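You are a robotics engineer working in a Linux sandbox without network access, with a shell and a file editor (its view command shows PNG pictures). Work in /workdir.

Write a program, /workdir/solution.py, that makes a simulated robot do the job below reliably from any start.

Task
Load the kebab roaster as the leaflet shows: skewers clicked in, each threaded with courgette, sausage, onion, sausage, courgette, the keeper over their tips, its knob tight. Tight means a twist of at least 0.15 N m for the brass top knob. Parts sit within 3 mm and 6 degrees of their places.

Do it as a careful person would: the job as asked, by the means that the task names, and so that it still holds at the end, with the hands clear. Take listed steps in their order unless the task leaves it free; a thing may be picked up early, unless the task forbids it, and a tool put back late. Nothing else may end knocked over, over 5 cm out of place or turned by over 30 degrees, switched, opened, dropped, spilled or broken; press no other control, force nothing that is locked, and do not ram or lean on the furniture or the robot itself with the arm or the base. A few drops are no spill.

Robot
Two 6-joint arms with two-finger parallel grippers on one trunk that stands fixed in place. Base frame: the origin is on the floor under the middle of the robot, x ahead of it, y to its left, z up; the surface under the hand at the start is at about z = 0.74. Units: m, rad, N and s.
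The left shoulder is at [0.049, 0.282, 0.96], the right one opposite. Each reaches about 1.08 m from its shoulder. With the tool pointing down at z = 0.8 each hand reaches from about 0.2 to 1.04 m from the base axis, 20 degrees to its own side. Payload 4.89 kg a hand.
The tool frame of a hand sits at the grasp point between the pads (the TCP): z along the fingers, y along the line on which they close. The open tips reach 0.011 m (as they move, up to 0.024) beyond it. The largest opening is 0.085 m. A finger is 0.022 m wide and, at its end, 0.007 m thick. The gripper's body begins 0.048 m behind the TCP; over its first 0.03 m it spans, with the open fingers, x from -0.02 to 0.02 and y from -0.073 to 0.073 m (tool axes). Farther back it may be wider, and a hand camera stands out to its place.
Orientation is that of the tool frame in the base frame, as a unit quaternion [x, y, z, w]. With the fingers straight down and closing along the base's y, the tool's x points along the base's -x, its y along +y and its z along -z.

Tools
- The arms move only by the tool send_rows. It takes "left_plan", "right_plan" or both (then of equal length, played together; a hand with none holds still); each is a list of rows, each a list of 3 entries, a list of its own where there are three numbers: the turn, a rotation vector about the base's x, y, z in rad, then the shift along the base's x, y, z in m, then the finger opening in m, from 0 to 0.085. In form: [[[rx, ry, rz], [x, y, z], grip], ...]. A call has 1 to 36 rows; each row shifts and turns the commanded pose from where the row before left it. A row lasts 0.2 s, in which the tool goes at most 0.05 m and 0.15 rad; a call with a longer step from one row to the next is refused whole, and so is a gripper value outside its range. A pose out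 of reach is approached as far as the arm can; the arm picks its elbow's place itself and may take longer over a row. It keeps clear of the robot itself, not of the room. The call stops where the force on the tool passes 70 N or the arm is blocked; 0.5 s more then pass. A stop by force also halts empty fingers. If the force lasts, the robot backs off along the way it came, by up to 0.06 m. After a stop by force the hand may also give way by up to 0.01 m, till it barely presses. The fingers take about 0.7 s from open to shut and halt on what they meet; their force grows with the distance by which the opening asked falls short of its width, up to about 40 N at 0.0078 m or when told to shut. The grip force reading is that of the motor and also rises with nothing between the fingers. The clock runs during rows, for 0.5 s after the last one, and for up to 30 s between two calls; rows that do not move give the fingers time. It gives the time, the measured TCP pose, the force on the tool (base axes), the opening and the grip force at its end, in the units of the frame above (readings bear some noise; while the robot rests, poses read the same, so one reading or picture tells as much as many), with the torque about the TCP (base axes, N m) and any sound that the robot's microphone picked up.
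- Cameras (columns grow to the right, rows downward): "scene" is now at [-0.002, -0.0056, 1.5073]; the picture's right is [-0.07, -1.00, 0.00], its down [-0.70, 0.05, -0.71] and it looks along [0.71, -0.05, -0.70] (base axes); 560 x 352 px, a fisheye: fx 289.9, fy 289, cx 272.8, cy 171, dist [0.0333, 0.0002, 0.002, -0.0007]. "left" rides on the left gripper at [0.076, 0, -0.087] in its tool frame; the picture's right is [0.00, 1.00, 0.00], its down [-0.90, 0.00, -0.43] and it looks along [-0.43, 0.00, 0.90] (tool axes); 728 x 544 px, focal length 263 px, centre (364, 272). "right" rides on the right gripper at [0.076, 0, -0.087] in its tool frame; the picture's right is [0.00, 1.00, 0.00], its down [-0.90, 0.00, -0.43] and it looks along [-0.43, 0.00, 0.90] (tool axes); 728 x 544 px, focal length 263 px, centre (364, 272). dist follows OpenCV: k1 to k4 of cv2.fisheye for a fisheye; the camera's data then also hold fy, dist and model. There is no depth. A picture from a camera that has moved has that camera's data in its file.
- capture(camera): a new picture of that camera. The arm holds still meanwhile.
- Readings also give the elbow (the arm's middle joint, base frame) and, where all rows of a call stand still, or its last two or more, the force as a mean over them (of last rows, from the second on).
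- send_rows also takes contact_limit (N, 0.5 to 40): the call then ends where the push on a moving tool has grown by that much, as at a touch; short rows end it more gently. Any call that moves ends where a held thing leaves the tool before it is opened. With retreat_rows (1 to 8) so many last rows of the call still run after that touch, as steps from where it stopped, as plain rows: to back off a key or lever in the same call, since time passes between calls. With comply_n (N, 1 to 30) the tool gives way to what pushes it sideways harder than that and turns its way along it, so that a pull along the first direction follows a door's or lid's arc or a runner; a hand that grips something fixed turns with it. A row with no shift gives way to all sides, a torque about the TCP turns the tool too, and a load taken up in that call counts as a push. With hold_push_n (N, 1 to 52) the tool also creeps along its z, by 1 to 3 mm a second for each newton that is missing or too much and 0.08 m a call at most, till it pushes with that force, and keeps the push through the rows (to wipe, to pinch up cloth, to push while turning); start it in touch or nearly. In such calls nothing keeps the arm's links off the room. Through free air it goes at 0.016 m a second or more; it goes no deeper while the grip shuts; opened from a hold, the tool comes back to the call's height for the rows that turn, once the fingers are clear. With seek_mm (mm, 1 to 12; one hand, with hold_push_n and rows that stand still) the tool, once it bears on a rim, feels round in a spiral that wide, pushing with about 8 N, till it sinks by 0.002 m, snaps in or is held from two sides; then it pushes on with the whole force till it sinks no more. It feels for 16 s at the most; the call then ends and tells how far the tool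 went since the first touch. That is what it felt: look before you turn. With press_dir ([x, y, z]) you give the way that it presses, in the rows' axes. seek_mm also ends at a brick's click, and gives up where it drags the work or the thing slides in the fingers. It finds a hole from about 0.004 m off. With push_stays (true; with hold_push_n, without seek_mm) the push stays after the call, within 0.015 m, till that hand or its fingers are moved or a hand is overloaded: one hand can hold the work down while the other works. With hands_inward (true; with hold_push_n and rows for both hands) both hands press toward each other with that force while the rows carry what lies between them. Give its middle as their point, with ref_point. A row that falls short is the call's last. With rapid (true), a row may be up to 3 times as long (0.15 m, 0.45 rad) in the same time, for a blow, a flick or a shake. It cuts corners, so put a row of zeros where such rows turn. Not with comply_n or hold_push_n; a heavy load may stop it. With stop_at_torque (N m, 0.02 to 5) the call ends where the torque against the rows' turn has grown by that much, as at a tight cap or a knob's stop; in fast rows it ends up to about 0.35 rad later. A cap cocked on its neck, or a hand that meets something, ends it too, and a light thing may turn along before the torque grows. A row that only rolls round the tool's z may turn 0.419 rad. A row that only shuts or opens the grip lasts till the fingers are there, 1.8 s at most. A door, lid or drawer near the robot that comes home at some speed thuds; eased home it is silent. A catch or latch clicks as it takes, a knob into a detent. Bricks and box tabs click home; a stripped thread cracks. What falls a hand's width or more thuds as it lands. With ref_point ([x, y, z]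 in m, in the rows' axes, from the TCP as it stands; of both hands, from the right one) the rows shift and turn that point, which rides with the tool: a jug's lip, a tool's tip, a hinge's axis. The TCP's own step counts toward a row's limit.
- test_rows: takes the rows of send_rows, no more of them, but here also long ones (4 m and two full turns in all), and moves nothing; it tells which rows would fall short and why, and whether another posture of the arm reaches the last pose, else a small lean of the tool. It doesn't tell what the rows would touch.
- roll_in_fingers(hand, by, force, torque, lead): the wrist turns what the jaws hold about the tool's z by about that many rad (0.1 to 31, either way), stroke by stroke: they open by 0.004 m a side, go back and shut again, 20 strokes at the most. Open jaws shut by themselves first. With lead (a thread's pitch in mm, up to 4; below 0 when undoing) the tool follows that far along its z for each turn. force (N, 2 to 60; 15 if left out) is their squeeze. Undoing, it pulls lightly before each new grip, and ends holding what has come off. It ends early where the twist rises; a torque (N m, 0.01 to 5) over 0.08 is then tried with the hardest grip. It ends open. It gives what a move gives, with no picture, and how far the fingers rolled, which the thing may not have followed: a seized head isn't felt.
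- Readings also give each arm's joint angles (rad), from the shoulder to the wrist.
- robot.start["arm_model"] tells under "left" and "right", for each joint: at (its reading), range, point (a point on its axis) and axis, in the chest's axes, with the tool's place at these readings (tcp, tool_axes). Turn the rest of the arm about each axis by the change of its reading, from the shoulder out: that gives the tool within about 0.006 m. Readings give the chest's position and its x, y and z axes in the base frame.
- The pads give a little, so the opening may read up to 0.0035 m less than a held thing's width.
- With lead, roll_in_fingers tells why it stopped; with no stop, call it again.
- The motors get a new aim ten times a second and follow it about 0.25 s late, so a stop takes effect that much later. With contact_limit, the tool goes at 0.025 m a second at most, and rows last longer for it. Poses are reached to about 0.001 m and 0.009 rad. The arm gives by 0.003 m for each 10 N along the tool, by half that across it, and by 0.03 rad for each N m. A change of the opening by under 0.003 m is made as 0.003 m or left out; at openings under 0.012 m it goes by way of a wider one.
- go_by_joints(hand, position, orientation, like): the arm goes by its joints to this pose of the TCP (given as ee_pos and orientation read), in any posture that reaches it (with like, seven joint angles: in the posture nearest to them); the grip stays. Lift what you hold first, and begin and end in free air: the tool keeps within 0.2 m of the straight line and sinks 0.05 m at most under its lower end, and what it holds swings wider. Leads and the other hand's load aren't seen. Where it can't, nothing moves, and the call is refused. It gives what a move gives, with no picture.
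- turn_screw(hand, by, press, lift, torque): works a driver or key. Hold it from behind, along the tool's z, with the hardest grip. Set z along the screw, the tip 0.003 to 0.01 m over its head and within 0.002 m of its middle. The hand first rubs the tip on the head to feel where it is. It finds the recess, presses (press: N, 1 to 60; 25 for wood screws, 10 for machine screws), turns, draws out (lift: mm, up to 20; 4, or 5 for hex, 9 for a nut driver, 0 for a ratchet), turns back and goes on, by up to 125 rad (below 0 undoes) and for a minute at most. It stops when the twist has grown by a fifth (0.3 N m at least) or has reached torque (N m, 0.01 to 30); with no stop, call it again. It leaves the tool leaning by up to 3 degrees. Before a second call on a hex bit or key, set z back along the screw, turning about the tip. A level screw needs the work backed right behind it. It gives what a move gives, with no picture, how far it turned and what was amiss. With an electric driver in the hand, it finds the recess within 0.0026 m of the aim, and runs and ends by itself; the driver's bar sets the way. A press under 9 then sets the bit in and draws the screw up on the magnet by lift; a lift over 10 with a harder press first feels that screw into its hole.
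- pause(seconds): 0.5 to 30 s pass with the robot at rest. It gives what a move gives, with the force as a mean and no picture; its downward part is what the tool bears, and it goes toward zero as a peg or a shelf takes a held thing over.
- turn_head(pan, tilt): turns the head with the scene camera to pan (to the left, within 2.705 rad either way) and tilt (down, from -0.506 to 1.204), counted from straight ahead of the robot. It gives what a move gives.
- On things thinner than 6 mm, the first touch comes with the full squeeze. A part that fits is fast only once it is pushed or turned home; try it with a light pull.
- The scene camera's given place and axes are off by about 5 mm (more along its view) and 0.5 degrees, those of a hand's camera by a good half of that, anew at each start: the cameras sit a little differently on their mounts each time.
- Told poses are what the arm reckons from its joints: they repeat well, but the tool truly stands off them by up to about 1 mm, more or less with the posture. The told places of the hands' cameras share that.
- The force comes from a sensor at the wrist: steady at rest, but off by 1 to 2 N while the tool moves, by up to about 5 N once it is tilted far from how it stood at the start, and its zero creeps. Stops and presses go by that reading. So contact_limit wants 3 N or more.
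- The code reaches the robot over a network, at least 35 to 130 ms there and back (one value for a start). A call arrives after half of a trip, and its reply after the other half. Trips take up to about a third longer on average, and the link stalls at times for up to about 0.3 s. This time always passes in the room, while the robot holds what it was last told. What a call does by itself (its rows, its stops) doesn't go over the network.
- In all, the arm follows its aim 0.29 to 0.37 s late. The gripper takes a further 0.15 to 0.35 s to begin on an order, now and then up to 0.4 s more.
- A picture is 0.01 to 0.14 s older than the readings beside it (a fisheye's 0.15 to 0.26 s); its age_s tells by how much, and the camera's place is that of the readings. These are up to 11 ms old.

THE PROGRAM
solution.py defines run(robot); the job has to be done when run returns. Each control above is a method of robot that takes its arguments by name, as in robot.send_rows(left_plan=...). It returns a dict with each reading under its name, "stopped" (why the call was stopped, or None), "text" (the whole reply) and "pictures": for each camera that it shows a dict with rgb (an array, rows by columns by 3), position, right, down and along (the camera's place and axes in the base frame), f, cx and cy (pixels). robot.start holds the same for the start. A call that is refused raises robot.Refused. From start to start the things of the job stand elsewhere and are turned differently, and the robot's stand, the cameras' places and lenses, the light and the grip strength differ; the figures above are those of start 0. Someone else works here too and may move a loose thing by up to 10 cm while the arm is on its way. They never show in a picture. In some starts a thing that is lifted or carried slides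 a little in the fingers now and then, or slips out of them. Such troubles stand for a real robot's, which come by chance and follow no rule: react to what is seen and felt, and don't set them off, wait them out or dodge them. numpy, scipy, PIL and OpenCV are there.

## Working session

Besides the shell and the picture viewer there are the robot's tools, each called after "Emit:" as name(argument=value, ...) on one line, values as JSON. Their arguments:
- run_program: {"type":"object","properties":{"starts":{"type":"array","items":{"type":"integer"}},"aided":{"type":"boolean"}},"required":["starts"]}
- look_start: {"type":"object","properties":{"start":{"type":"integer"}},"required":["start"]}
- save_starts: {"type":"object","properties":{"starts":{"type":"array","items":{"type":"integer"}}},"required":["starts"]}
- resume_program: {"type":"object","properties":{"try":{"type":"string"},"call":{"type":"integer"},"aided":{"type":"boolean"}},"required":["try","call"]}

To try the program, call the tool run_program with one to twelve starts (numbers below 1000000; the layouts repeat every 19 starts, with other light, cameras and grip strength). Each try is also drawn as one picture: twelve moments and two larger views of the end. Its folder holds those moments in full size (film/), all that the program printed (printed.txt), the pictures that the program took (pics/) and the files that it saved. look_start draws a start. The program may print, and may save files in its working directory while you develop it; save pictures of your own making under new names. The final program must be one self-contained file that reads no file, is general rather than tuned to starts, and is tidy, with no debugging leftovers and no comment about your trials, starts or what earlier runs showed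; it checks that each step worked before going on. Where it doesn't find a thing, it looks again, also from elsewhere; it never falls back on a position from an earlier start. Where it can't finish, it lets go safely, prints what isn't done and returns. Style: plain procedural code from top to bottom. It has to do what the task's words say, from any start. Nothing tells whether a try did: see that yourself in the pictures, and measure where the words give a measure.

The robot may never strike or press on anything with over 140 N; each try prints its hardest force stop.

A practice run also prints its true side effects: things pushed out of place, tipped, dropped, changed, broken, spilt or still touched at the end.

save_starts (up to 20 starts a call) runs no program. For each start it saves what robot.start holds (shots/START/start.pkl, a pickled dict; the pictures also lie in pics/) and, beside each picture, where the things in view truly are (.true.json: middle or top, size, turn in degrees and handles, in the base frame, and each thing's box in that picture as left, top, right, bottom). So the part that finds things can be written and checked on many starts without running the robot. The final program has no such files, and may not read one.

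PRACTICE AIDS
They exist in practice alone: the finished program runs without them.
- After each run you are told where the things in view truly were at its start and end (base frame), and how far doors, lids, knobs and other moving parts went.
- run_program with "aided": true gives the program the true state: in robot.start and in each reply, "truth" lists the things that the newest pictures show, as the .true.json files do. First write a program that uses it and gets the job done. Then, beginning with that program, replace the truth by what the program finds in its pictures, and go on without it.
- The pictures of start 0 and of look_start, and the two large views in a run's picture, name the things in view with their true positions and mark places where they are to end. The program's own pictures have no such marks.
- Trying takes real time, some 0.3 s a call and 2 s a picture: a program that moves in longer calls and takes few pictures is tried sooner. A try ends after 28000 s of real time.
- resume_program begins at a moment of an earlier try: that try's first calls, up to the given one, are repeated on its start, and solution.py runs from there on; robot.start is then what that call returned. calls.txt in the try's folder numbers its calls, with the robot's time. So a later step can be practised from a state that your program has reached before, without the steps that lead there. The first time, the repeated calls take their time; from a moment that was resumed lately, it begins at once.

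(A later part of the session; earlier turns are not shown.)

View /workdir/v/all0.png

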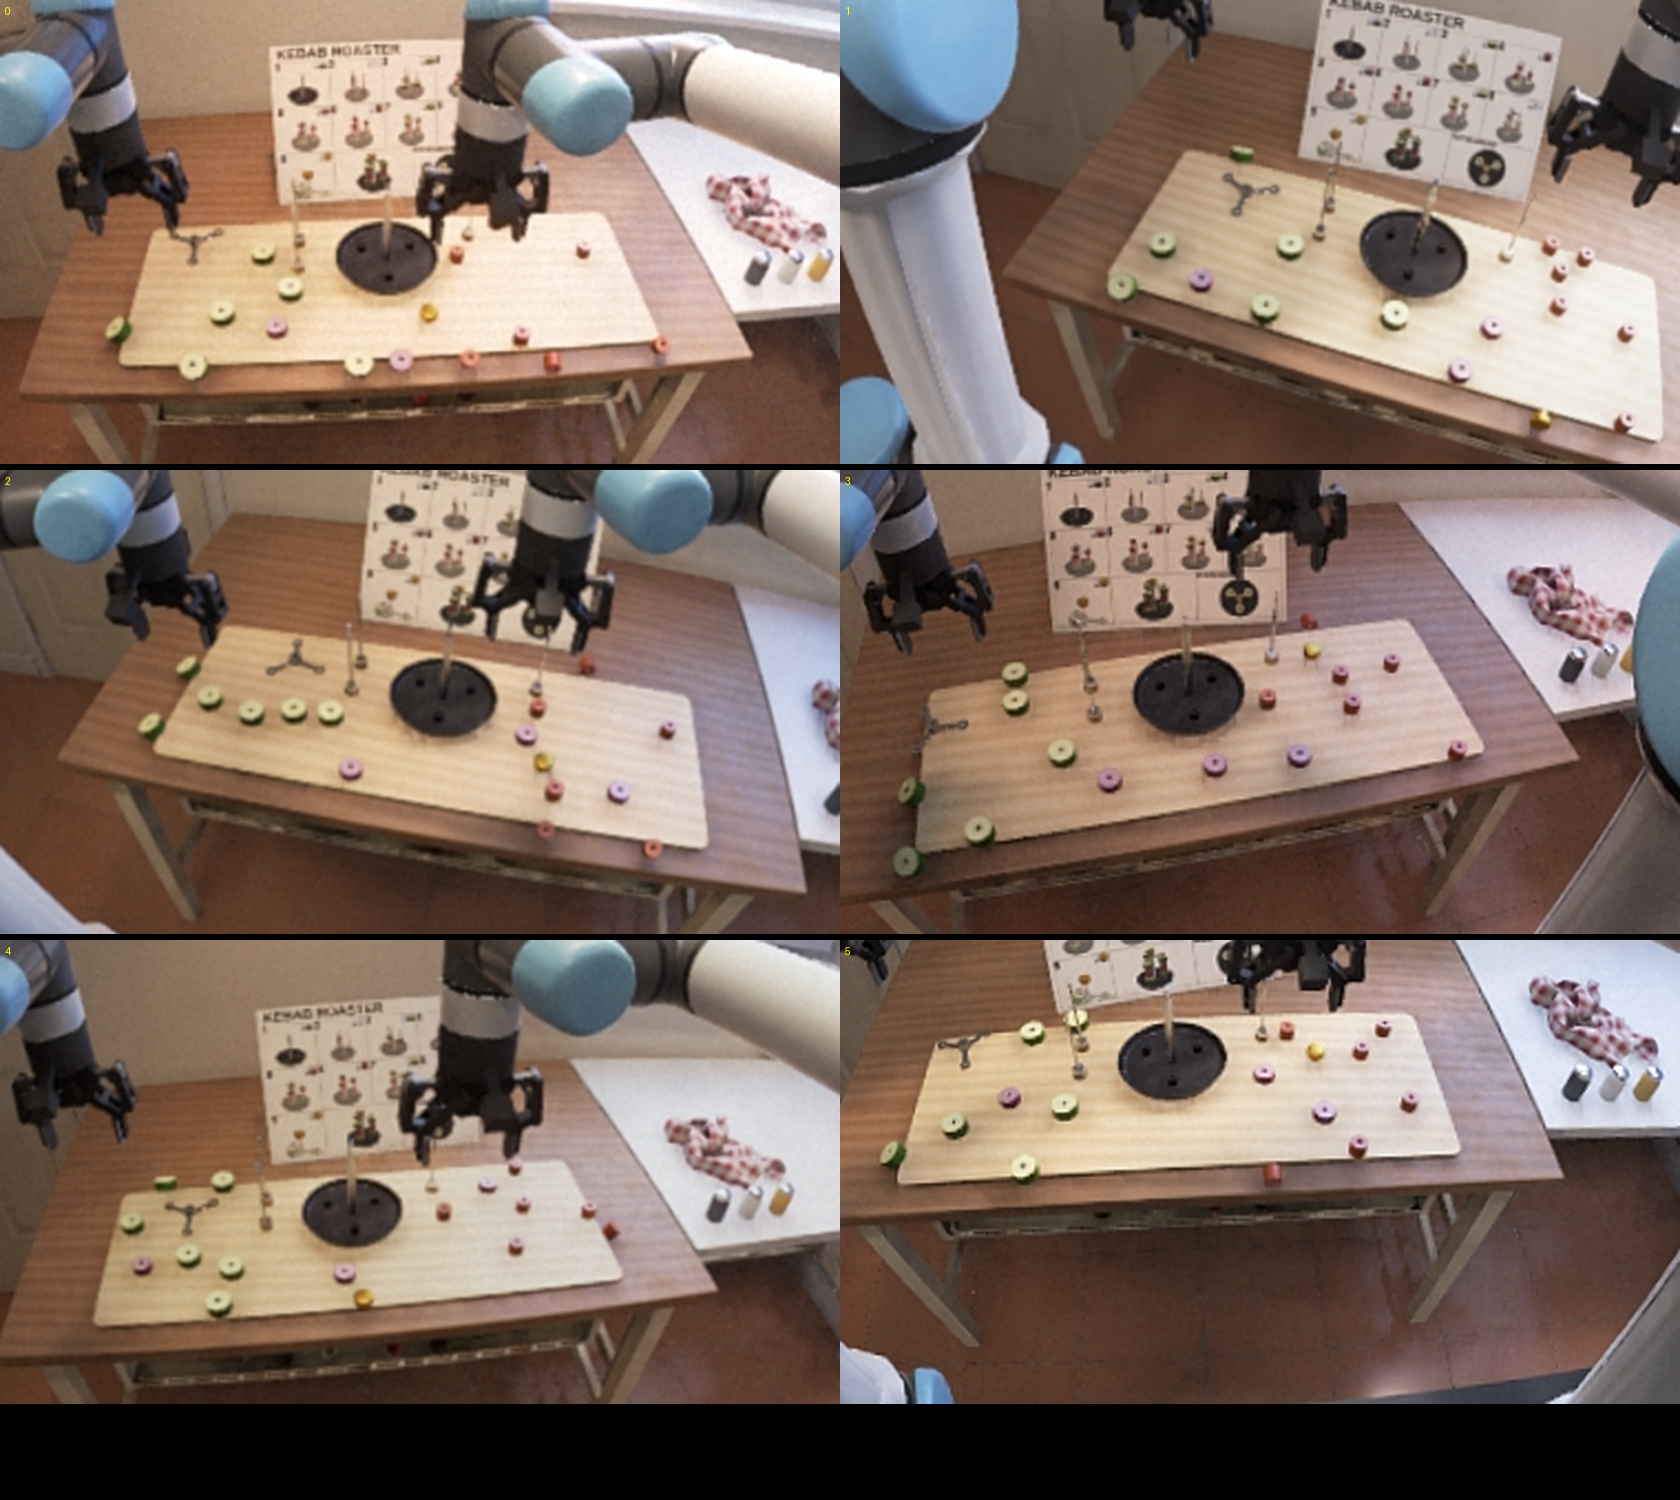

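View /workdir/v/all1.png

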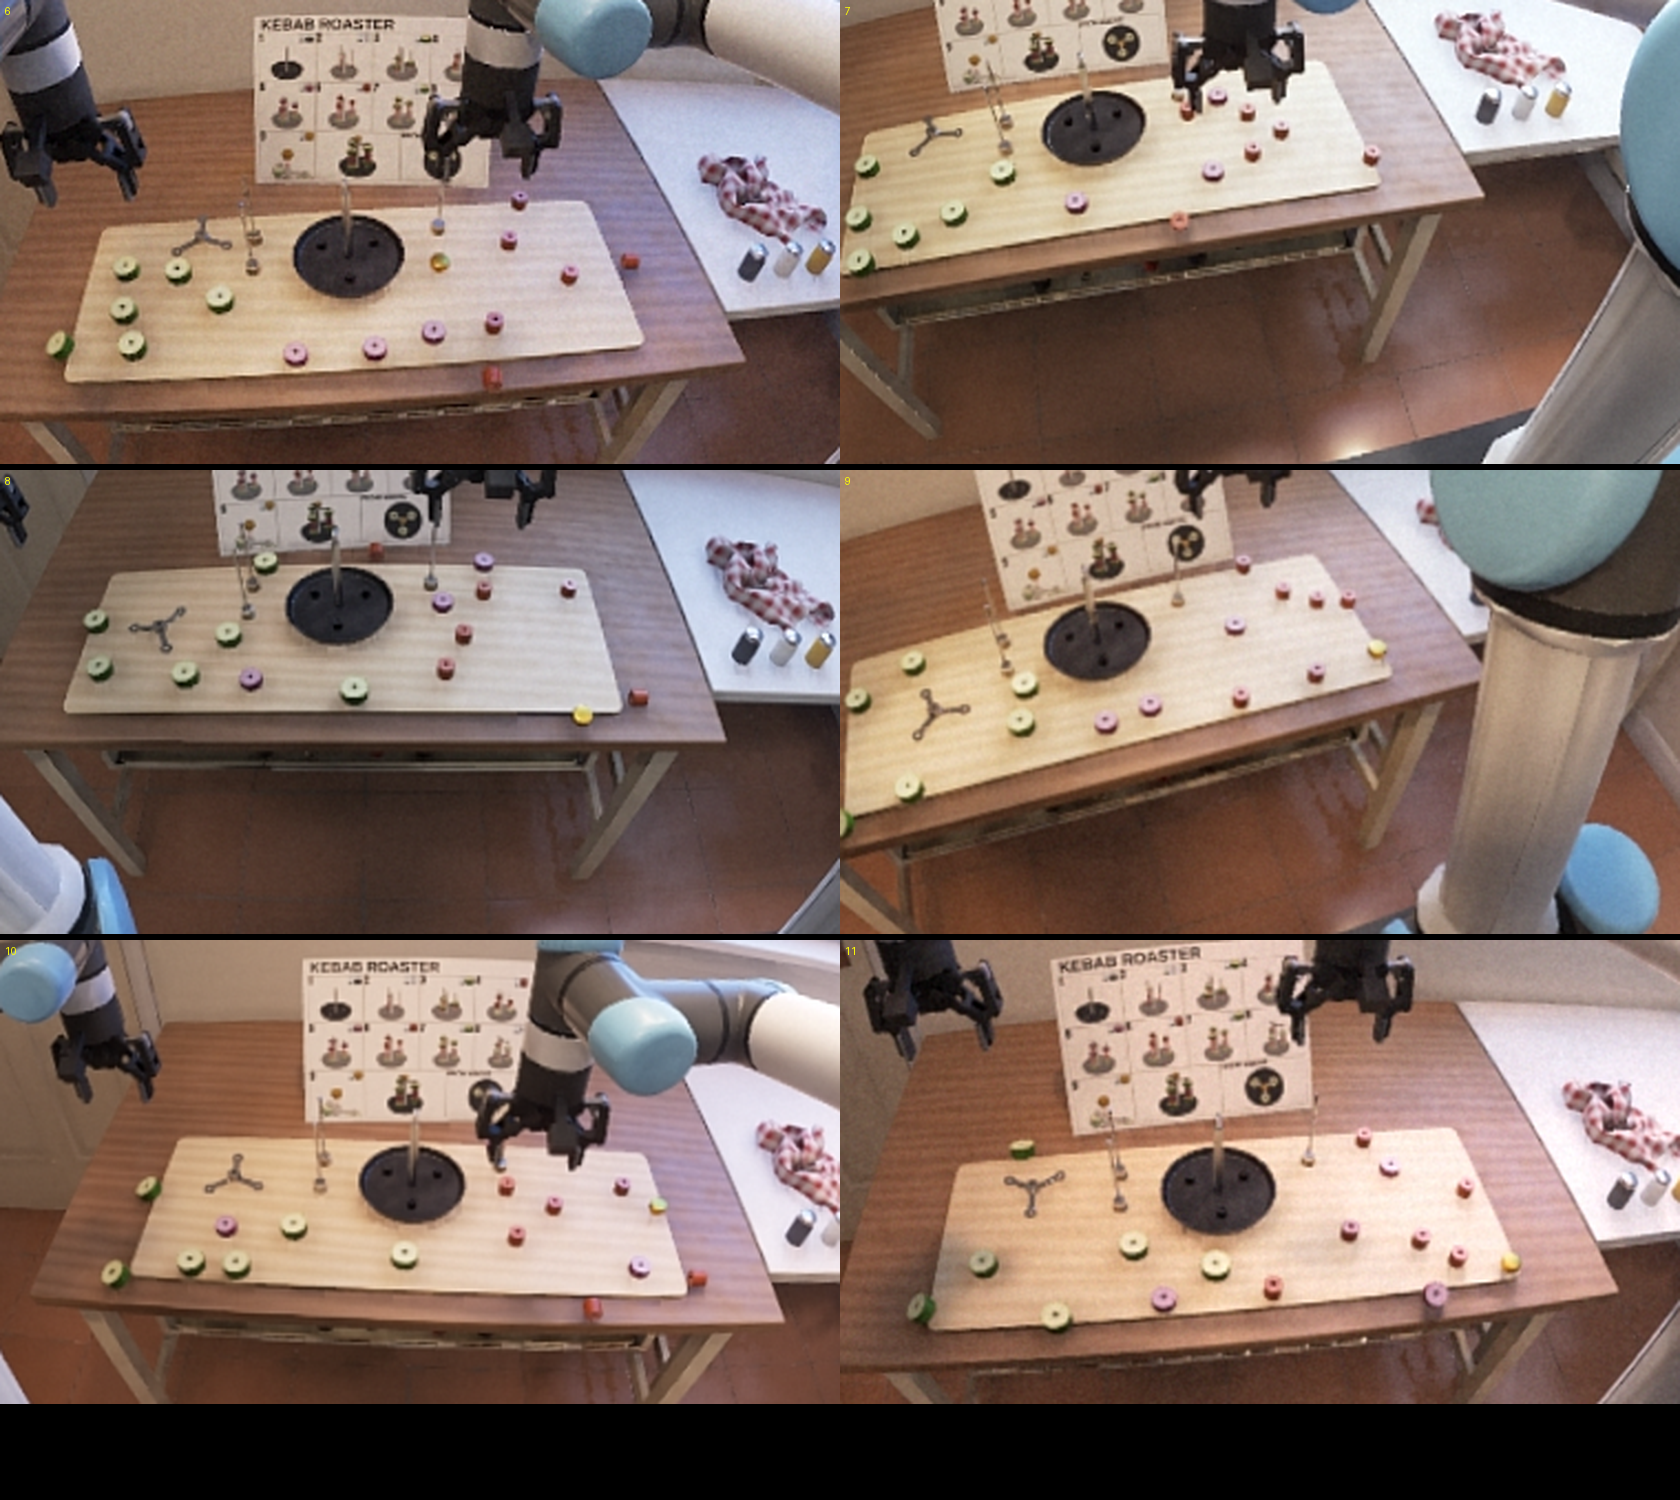

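View /workdir/v/all2.png

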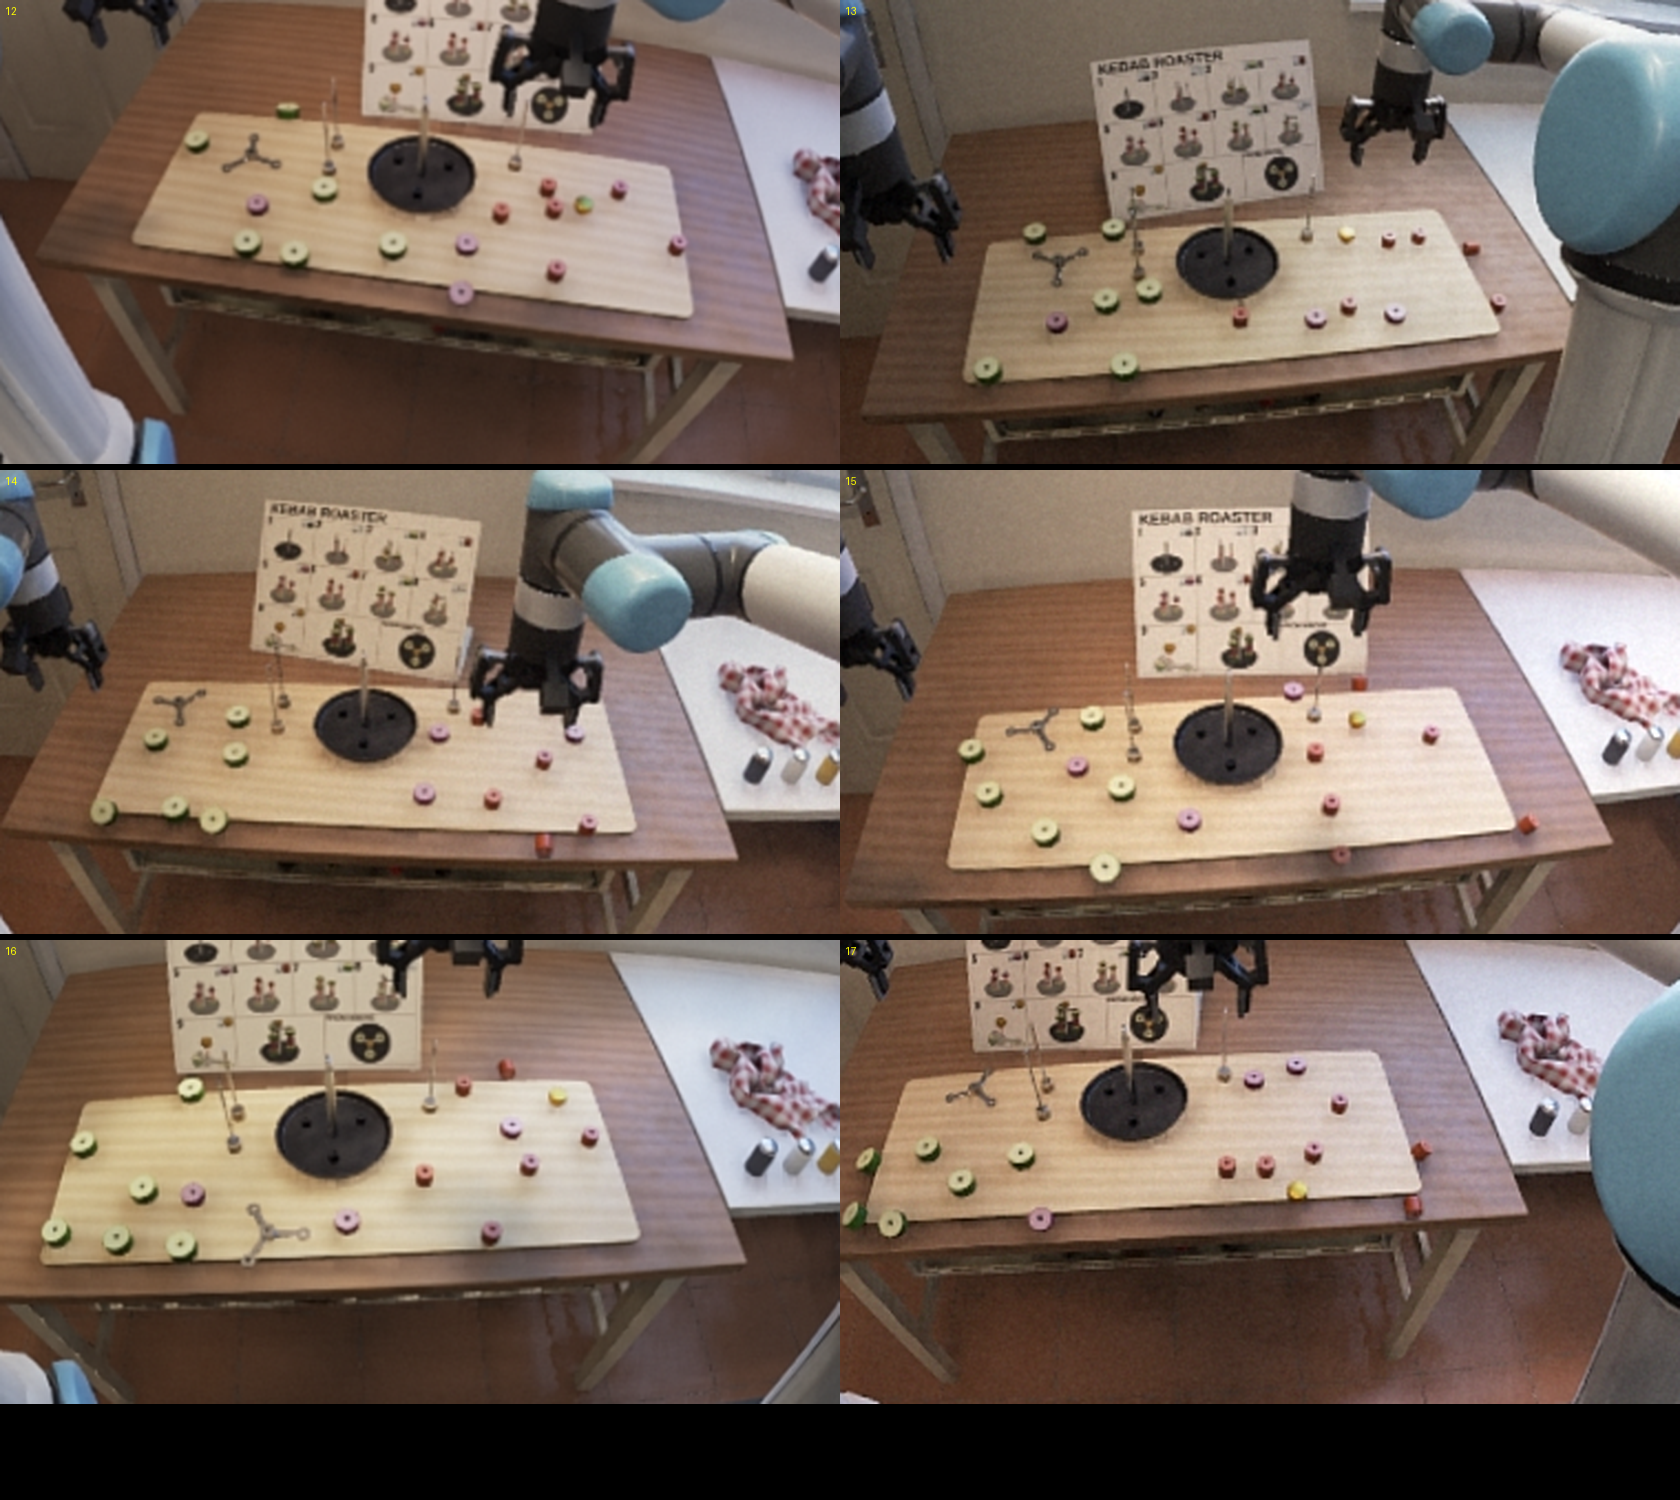

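```bash
ls /workdir
```

```text
pics
shots
start0
v
```

```bash
cd /workdir; mkdir -p dev; cat > dev/base.py <<'EOF'
import numpy as np, cv2, pickle
from scipy.spatial.transform import Rotation as Rot
np.set_printoptions(precision=4, suppress=True, linewidth=200)
S = {}
CAM_POS = np.array([0.076, 0, -0.087])
def unit(v):
    v = np.asarray(v, float); return v / np.linalg.norm(v)
def note(r):
    S['last'] = r
    return r
def pose(h):
    r = S['last']
    return np.array(r[h + '_ee_pos']), Rot.from_quat(r[h + '_orientation']).as_matrix()
def frame(z, x):
    z = unit(z); x = np.asarray(x, float); x = unit(x - z * (x @ z))
    return np.column_stack([x, np.cross(z, x), z])
def down(yaw=0., pitch=0.):
    return Rot.from_euler('z', yaw).as_matrix() @ Rot.from_euler('y', -pitch).as_matrix() @ np.diag([-1., 1, -1])
def move(h, p, R=None, grip=None, step=0.04, turn=0.13, **kw):
    p0, R0 = pose(h)
    if R is None: R = R0
    if grip is None: grip = S['grip'][h]
    S['grip'][h] = grip
    d = np.asarray(p) - p0; w = Rot.from_matrix(R @ R0.T).as_rotvec()
    n = int(max(1, np.ceil(np.linalg.norm(d) / step), np.ceil(np.linalg.norm(w) / turn)))
    rows = [[list(w / n), list(d / n), grip]] * n
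    while rows:
        r = note(S['robot'].send_rows(**{h + '_plan': rows[:36]}, **kw)); rows = rows[36:]
        if r['stopped']: break
    return r
def begin(robot):
    S['robot'] = robot; S['last'] = robot.start; S['grip'] = {'left': .085, 'right': .085}
def snap(cam):
    r = S['robot'].capture(camera=cam)
    return r
def cam_to(h, eye, R):
    return move(h, np.asarray(eye) - R @ CAM_POS, R)
EOF
cat > dev/e1.py <<'EOF'
def run(robot):
    begin(robot)
    print(robot.start.get('truth'))
    r = move('right', [0.70, -0.10, 1.0], down(0, 0.7))
    print(r['text']); print(r.keys(), r['pictures'].keys())
    r = snap('right'); print(r['text']); print(r.keys())
    r = move('right', [0.86, -0.10, 1.0], down(0, 0.6)); snap('right')
    r = move('right', [0.88, -0.02, 1.0], down(0, 0.4)); snap('right')
    r = move('right', [0.66, -0.06, 0.97], down(0, 0.0)); snap('right')
    r = move('right', [0.66, -0.06, 0.88], down(0, 0.6)); snap('right')
    r = move('right', [0.66, -0.06, 0.95], down(0, 0.0))
    r = move('right', [0.66, -0.11, 0.81], down(0, 0.0)); snap('right')
    r = move('right', [0.62, -0.2, 0.95], down(0, 0.0))
    r = move('left', [0.85, 0.26, 0.95], down(0, 0.0))
    r = move('left', [0.85, 0.26, 0.81], down(0, 0.0)); snap('left')
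    r = move('left', [0.80, 0.26, 0.85], down(-1.4, 0.6))
    r = move('left', [0.80, 0.18, 0.83], down(-1.4, 0.6)); r=snap('left')
    print(r.get('truth'))
    r = move('left', [0.70, 0.3, 0.95], down(0, 0.0))
EOF
cat dev/base.py dev/e1.py > solution.py
```

```text
(no output)
```

Emit:
run_program(starts=[0], aided=true)

```text
start 0: the program ran to its end; ended at 26 s after 21 calls; force stops 0; side effects: none; picture: runs/002_start0/film.png
truly, at the start (base frame, m): courgette round middle [0.567, 0.232, 0.759], turned -58.0 degrees; courgette round middle [0.64, 0.368, 0.759], turned 99.0 degrees; courgette round middle [0.563, -0.014, 0.757], turned 167.0 degrees; sausage chunk middle [0.78, -0.421, 0.764], turned 170.0 degrees; sausage chunk middle [0.78, -0.19, 0.764], turned 25.0 degrees; sausage chunk middle [0.56, -0.177, 0.757], turned 179.0 degrees; red onion round middle [0.867, -0.278, 0.76], turned -85.0 degrees; red onion round middle [0.565, -0.076, 0.756], turned 161.0 degrees; red onion round middle [0.634, 0.11, 0.76], turned 172.0 degrees; sausage chunk middle [0.592, -0.263, 0.764], turned -119.0 degrees; sausage chunk middle [0.544, -0.304, 0.753], turned 82.0 degrees; sausage chunk middle [0.56, -0.491, 0.757], turned -168.0 degrees; courgette round middle [0.801, 0.142, 0.762], turned 9.0 degrees; courgette round middle [0.666, 0.199, 0.762], turned 88.0 degrees; courgette round middle [0.713, 0.091, 0.762], turned 128.0 degrees; three-armed keeper middle [0.854, 0.261, 0.759], turned 33.0 degrees
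truly, at the end (base frame, m): courgette round middle [0.567, 0.232, 0.759], turned -58.0 degrees; courgette round middle [0.64, 0.368, 0.759], turned 99.0 degrees; courgette round middle [0.563, -0.014, 0.757], turned 167.0 degrees; sausage chunk middle [0.78, -0.421, 0.764], turned 170.0 degrees; sausage chunk middle [0.78, -0.19, 0.764], turned 25.0 degrees; sausage chunk middle [0.56, -0.177, 0.757], turned 179.0 degrees; red onion round middle [0.867, -0.278, 0.76], turned -85.0 degrees; red onion round middle [0.565, -0.076, 0.756], turned 161.0 degrees; red onion round middle [0.634, 0.11, 0.76], turned 172.0 degrees; sausage chunk middle [0.592, -0.263, 0.764], turned -119.0 degrees; sausage chunk middle [0.544, -0.304, 0.753], turned 82.0 degrees; sausage chunk middle [0.56, -0.491, 0.757], turned -168.0 degrees; courgette round middle [0.801, 0.142, 0.762], turned 9.0 degrees; courgette round middle [0.666, 0.199, 0.762], turned 88.0 degrees; courgette round middle [0.713, 0.091, 0.762], turned 128.0 degrees; three-armed keeper middle [0.854, 0.261, 0.759], turned 33.0 degrees
position', 'chest axes', 'head pan, tilt', 'truth', 'pictures']) dict_keys([])
taken
dict_keys(['stopped', 'text', 'taken', 'truth', 'pictures'])
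[{'name': 'courgette round', 'centre': [0.567, 0.232, 0.759], 'size': [0.042, 0.042, 0.02], 'yaw': -58.0, 'tilt': 29, 'foot_top_z': [0.736, 0.782]}, {'name': 'courgette round', 'centre': [0.64, 0.368, 0.759], 'size': [0.042, 0.042, 0.02], 'yaw': 99.0, 'tilt': 29, 'foot_top_z': [0.739, 0.779]}, {'name': 'courgette round', 'centre': [0.563, -0.014, 0.757], 'size': [0.042, 0.042, 0.02], 'yaw': 167.0, 'tilt': 24, 'foot_top_z': [0.738, 0.777]}, {'name': 'sausage chunk', 'centre': [0.78, -0.421, 0.764], 'size': [0.027, 0.027, 0.024], 'yaw': 170.0, 'tilt': 0, 'foot_top_z': [0.752, 0.776]}, {'name': 'sausage chunk', 'centre': [0.78, -0.19, 0.764], 'size': [0.027, 0.027, 0.024], 'yaw': 25.0, 'tilt': 0, 'foot_top_z': [0.752, 0.776]}, {'name': 'sausage chunk', 'centre': [0.56, -0.177, 0.757], 'size': [0.027, 0.027, 0.024], 'yaw': 179.0, 'tilt': 30, 'foot_top_z': [0.74, 0.774]}, {'name': 'red onion round', 'centre': [0.867, -0.278, 0.76], 'size': [0.036, 0.036, 0.017], 'yaw': -85.0, 'tilt': 0, 'foot_top_z': [0.752, 0.769]}, {'name': 'red onion round', 'centre': [0.565, -0.076, 0.756], 'size': [0.036, 0.036, 0.017], 'yaw': 161.0, 'tilt': 30, 'foot_top_z': [0.738, 0.775]}, {'name': 'red onion round', 'centre': [0.634, 0.11, 0.76], 'size': [0.036, 0.036, 0.017], 'yaw': 172.0, 'tilt': 0, 'foot_top_z': [0.752, 0.769]}, {'name': 'sausage chunk', 'centre': [0.592, -0.263, 0.764], 'size': [0.027, 0.027, 0.024], 'yaw': -119.0, 'tilt': 0, 'foot_top_z': [0.752, 0.776]}, {'name': 'sausage chunk', 'centre': [0.544, -0.304, 0.753], 'size': [0.027, 0.027, 0.024], 'yaw': 82.0, 'tilt': 90, 'foot_top_z': [0.737, 0.77]}, {'name': 'sausage chunk', 'centre': [0.56, -0.491, 0.757], 'size': [0.027, 0.027, 0.024], 'yaw': -168.0, 'tilt': 32, 'foot_top_z': [0.738, 0.776]}, {'name': 'courgette round', 'centre':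 [0.801, 0.142, 0.762], 'size': [0.042, 0.042, 0.02], 'yaw': 9.0, 'tilt': 0, 'foot_top_z': [0.752, 0.772]}, {'name': 'courgette round', 'centre': [0.666, 0.199, 0.762], 'size': [0.042, 0.042, 0.02], 'yaw': 88.0, 'tilt': 0, 'foot_top_z': [0.752, 0.772]}, {'name': 'courgette round', 'centre': [0.713, 0.091, 0.762], 'size': [0.042, 0.042, 0.02], 'yaw': 128.0, 'tilt': 0, 'foot_top_z': [0.752, 0.772]}, {'name': 'three-armed keeper', 'centre': [0.854, 0.261, 0.759], 'size': [0.101, 0.091, 0.014], 'yaw': 33.0, 'tilt': 0, 'foot_top_z': [0.752, 0.766]}]
```

```bash
cd /workdir; ls runs runs/002_start0 runs/002_start0/*/; head -30 runs/002_start0/calls.txt | cut -c1-200; grep -v "^\[{" runs/002_start0/printed.txt | cut -c1-400 | head -30
```

```text
runs:
002_start0

runs/002_start0:
calls.txt
film
film.png
pics
printed.txt
solution.py

runs/002_start0/film/:
00_0s.png
01_0s.png
02_5s.png
03_5s.png
04_11s.png
05_11s.png
06_16s.png
07_16s.png
08_22s.png
09_22s.png
10_26s.png
11_26s.png

runs/002_start0/pics/:
000_left.json
000_left.png
000_right.json
000_right.png
000_scene.json
000_scene.png
002_right.json
002_right.png
004_right.json
004_right.png
007_right.json
007_right.png
009_right.json
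009_right.png
011_right.json
011_right.png
015_right.json
015_right.png
020_left.json
020_left.png
024_left.json
024_left.png
1 1.9 s send_rows
2 2.0 s capture
3 3.7 s send_rows
4 3.8 s capture
5 5.1 s send_rows
6 5.2 s capture
7 7.1 s send_rows
8 7.2 s capture
9 8.9 s send_rows
10 8.9 s capture
11 10.8 s send_rows
12 12.3 s send_rows
13 12.4 s capture
14 14.1 s send_rows
15 16.4 s send_rows
16 17.9 s send_rows
17 18.0 s capture
18 21.1 s send_rows
19 22.4 s send_rows
20 22.5 s capture
21 25.6 s send_rows
time_s: 1.9
left_ee_pos: [0.5574, 0.2455, 1.0466]
left_orientation: [0.0, 1.0, 0.0, 0.0]
left_wrist_force: [0.1, 0.3, 0.1]
left_torque: [-0.04, -0.02, 0.01]
left_opening: 0.0852
left_grip_force: 0.1
left_joint angles: [0.08, 0.07, 0.0, 1.747, 1.817, 1.571, 0.08]
left_elbow: [0.0892, 0.4111, 1.3842]
right_ee_pos: [0.6998, -0.1002, 0.9999]
right_orientation: [0.002, 0.94, -0.001, 0.342]
right_wrist_force: [-1.2, -0.4, 1.7]
right_torque: [0.07, 0.06, 0.01]
right_opening: 0.0852
right_grip_force: 0.0
right_joint angles: [0.351, 0.403, 0.0, 1.787, 2.855, 1.796, 0.276]
right_elbow: [0.214, -0.3563, 1.3508]
right joints allow a turn about the tool's z of: [2.793, -3.316]
chest position: [0.0001, 0.0002, 0.9601]
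chest axes: [[1.0, 0.0001, -0.0001], [-0.0001, 1.0, -0.0001], [0.0001, 0.0001, 1.0]]
head pan, tilt: [-0.066, 0.777]
dict_keys(['stopped', 'text', 'time_s', 'left_ee_pos', 'left_orientation', 'left_wrist_force', 'left_torque', 'left_opening', 'left_grip_force', 'left_joint angles', 'left_elbow', 'right_ee_pos', 'right_orientation', 'right_wrist_force', 'right_torque', 'right_opening', 'right_grip_force', 'right_joint angles', 'right_elbow', "right joints allow a turn about the tool's z of", 'chest position', 'ch
taken
dict_keys(['stopped', 'text', 'taken', 'truth', 'pictures'])
```

```bash
cd /workdir; cat > dev/mont.py <<'EOF'
import sys
from PIL import Image, ImageDraw
def mont(out, files, cols=2, scale=1.0, rot=False, crop=None):
    ims=[]
    for f in files:
        im=Image.open(f).convert('RGB')
        if crop: im=im.crop(crop)
        if rot: im=im.rotate(180)
        if scale!=1: im=im.resize((int(im.width*scale),int(im.height*scale)),Image.LANCZOS)
        ImageDraw.Draw(im).text((3,3),f.split('/')[-1],fill=(0,255,255))
        ims.append(im)
    w=max(i.width for i in ims);h=max(i.height for i in ims)
    W=Image.new('RGB',(w*cols,h*((len(ims)+cols-1)//cols)))
    for j,im in enumerate(ims): W.paste(im,((j%cols)*w,(j//cols)*h))
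    W.save(out)
if __name__=='__main__':
    import argparse
    a=argparse.ArgumentParser(); a.add_argument('files',nargs='+'); a.add_argument('-o',default='v/a.png'); a.add_argument('-c',type=int,default=2); a.add_argument('-s',type=float,default=1); a.add_argument('-r',action='store_true'); a.add_argument('-k',type=int,nargs=4)
    a=a.parse_args(); mont(a.o,a.files,a.c,a.s,a.r,a.k)
EOF
P=runs/002_start0/pics; python3 dev/mont.py -r $P/002_right.png $P/004_right.png $P/007_right.png $P/009_right.png -o v/a.png;  python3 dev/mont.py -r $P/011_right.png $P/015_right.png $P/020_left.png $P/024_left.png -o v/b.png
```

```text
(no output)
```

View /workdir/v/a.png

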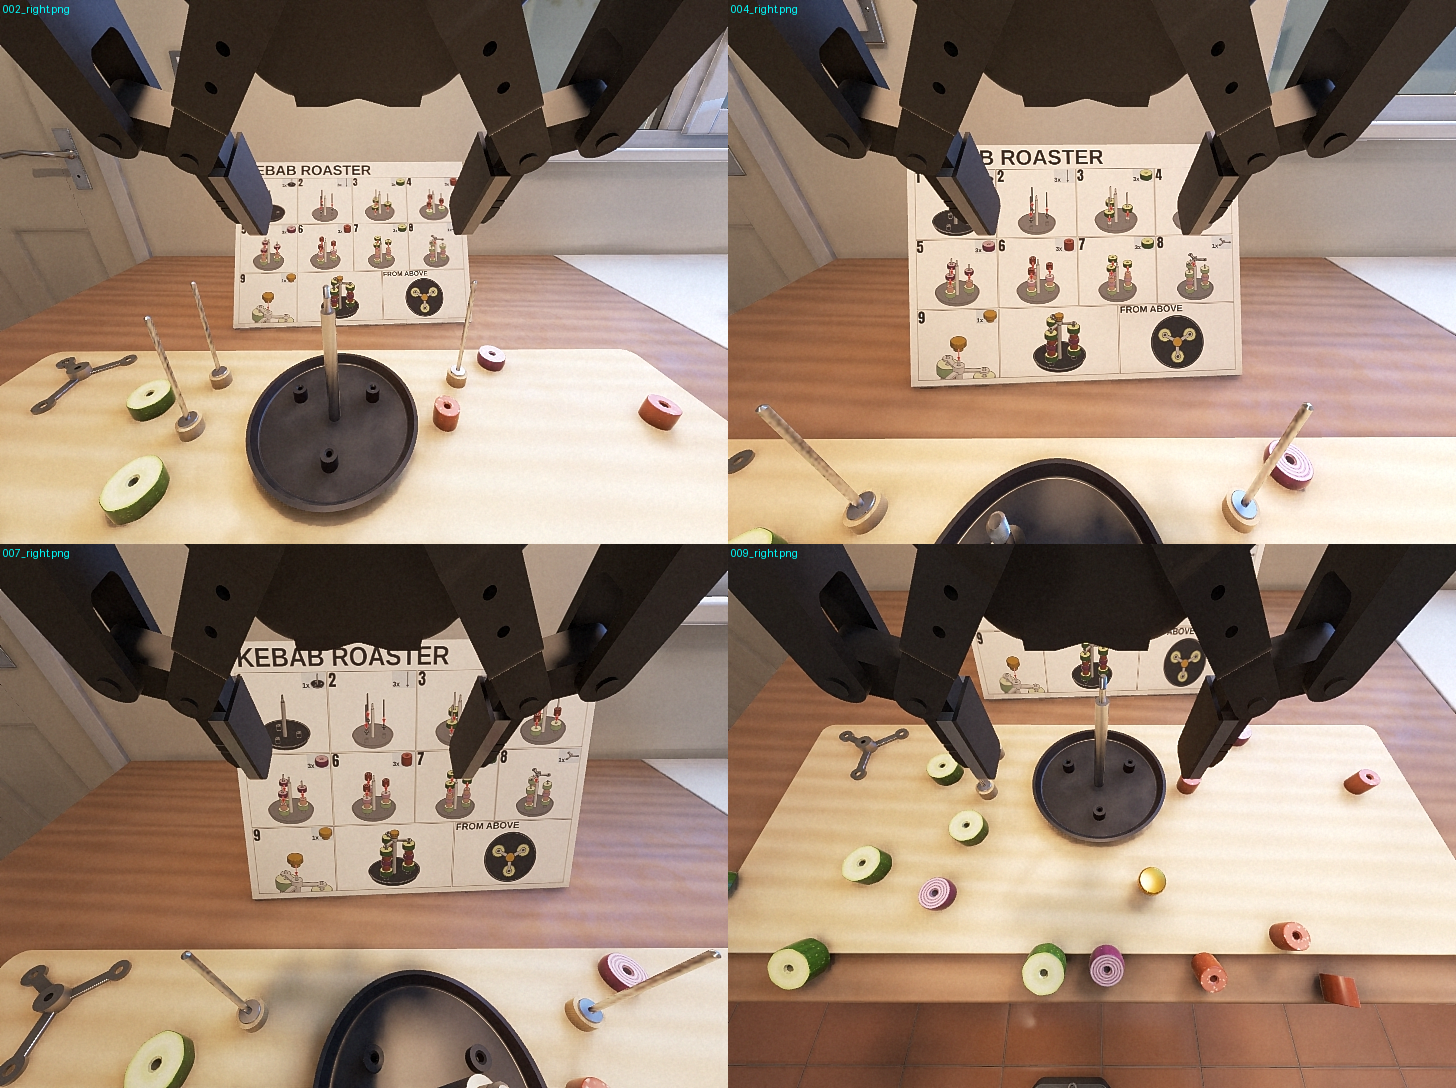

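View /workdir/v/b.png

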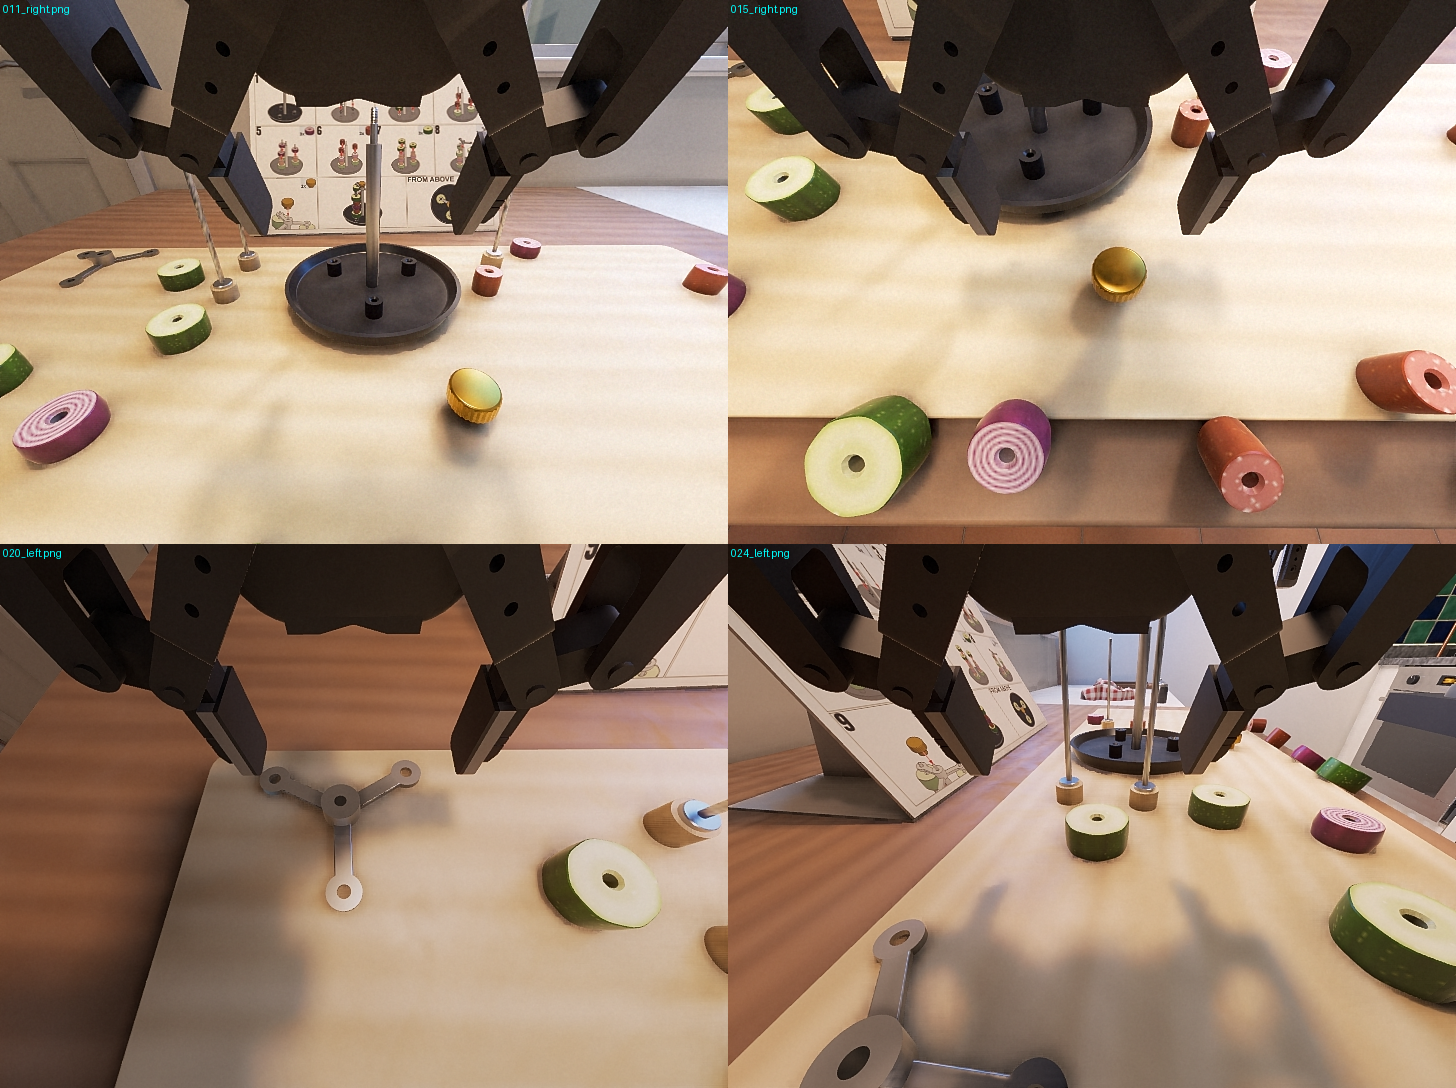

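```bash
cd /workdir; python3 -c "
from PIL import Image
P='runs/002_start0/pics/'
W=Image.new('RGB',(1700,1000))
a=Image.open(P+'004_right.png').rotate(180).crop((175,140,525,390)).resize((1050,750),Image.LANCZOS);W.paste(a,(0,0))
a=Image.open(P+'011_right.png').rotate(180).crop((280,90,480,350)).resize((650,845),Image.LANCZOS);W.paste(a,(1050,0))
a=Image.open(P+'024_left.png').rotate(180).crop((310,200,450,280)).resize((437,250),Image.LANCZOS);W.paste(a,(0,750))
a=Image.open(P+'024_left.png').rotate(180).crop((150,170,250,270)).resize((250,250),Image.LANCZOS);W.paste(a,(440,750))
a=Image.open(P+'011_right.png').rotate(180).crop((435,355,515,435)).resize((250,250),Image.LANCZOS);W.paste(a,(700,750))
W.save('v/a.png')
"
```

```text
(no output)
```

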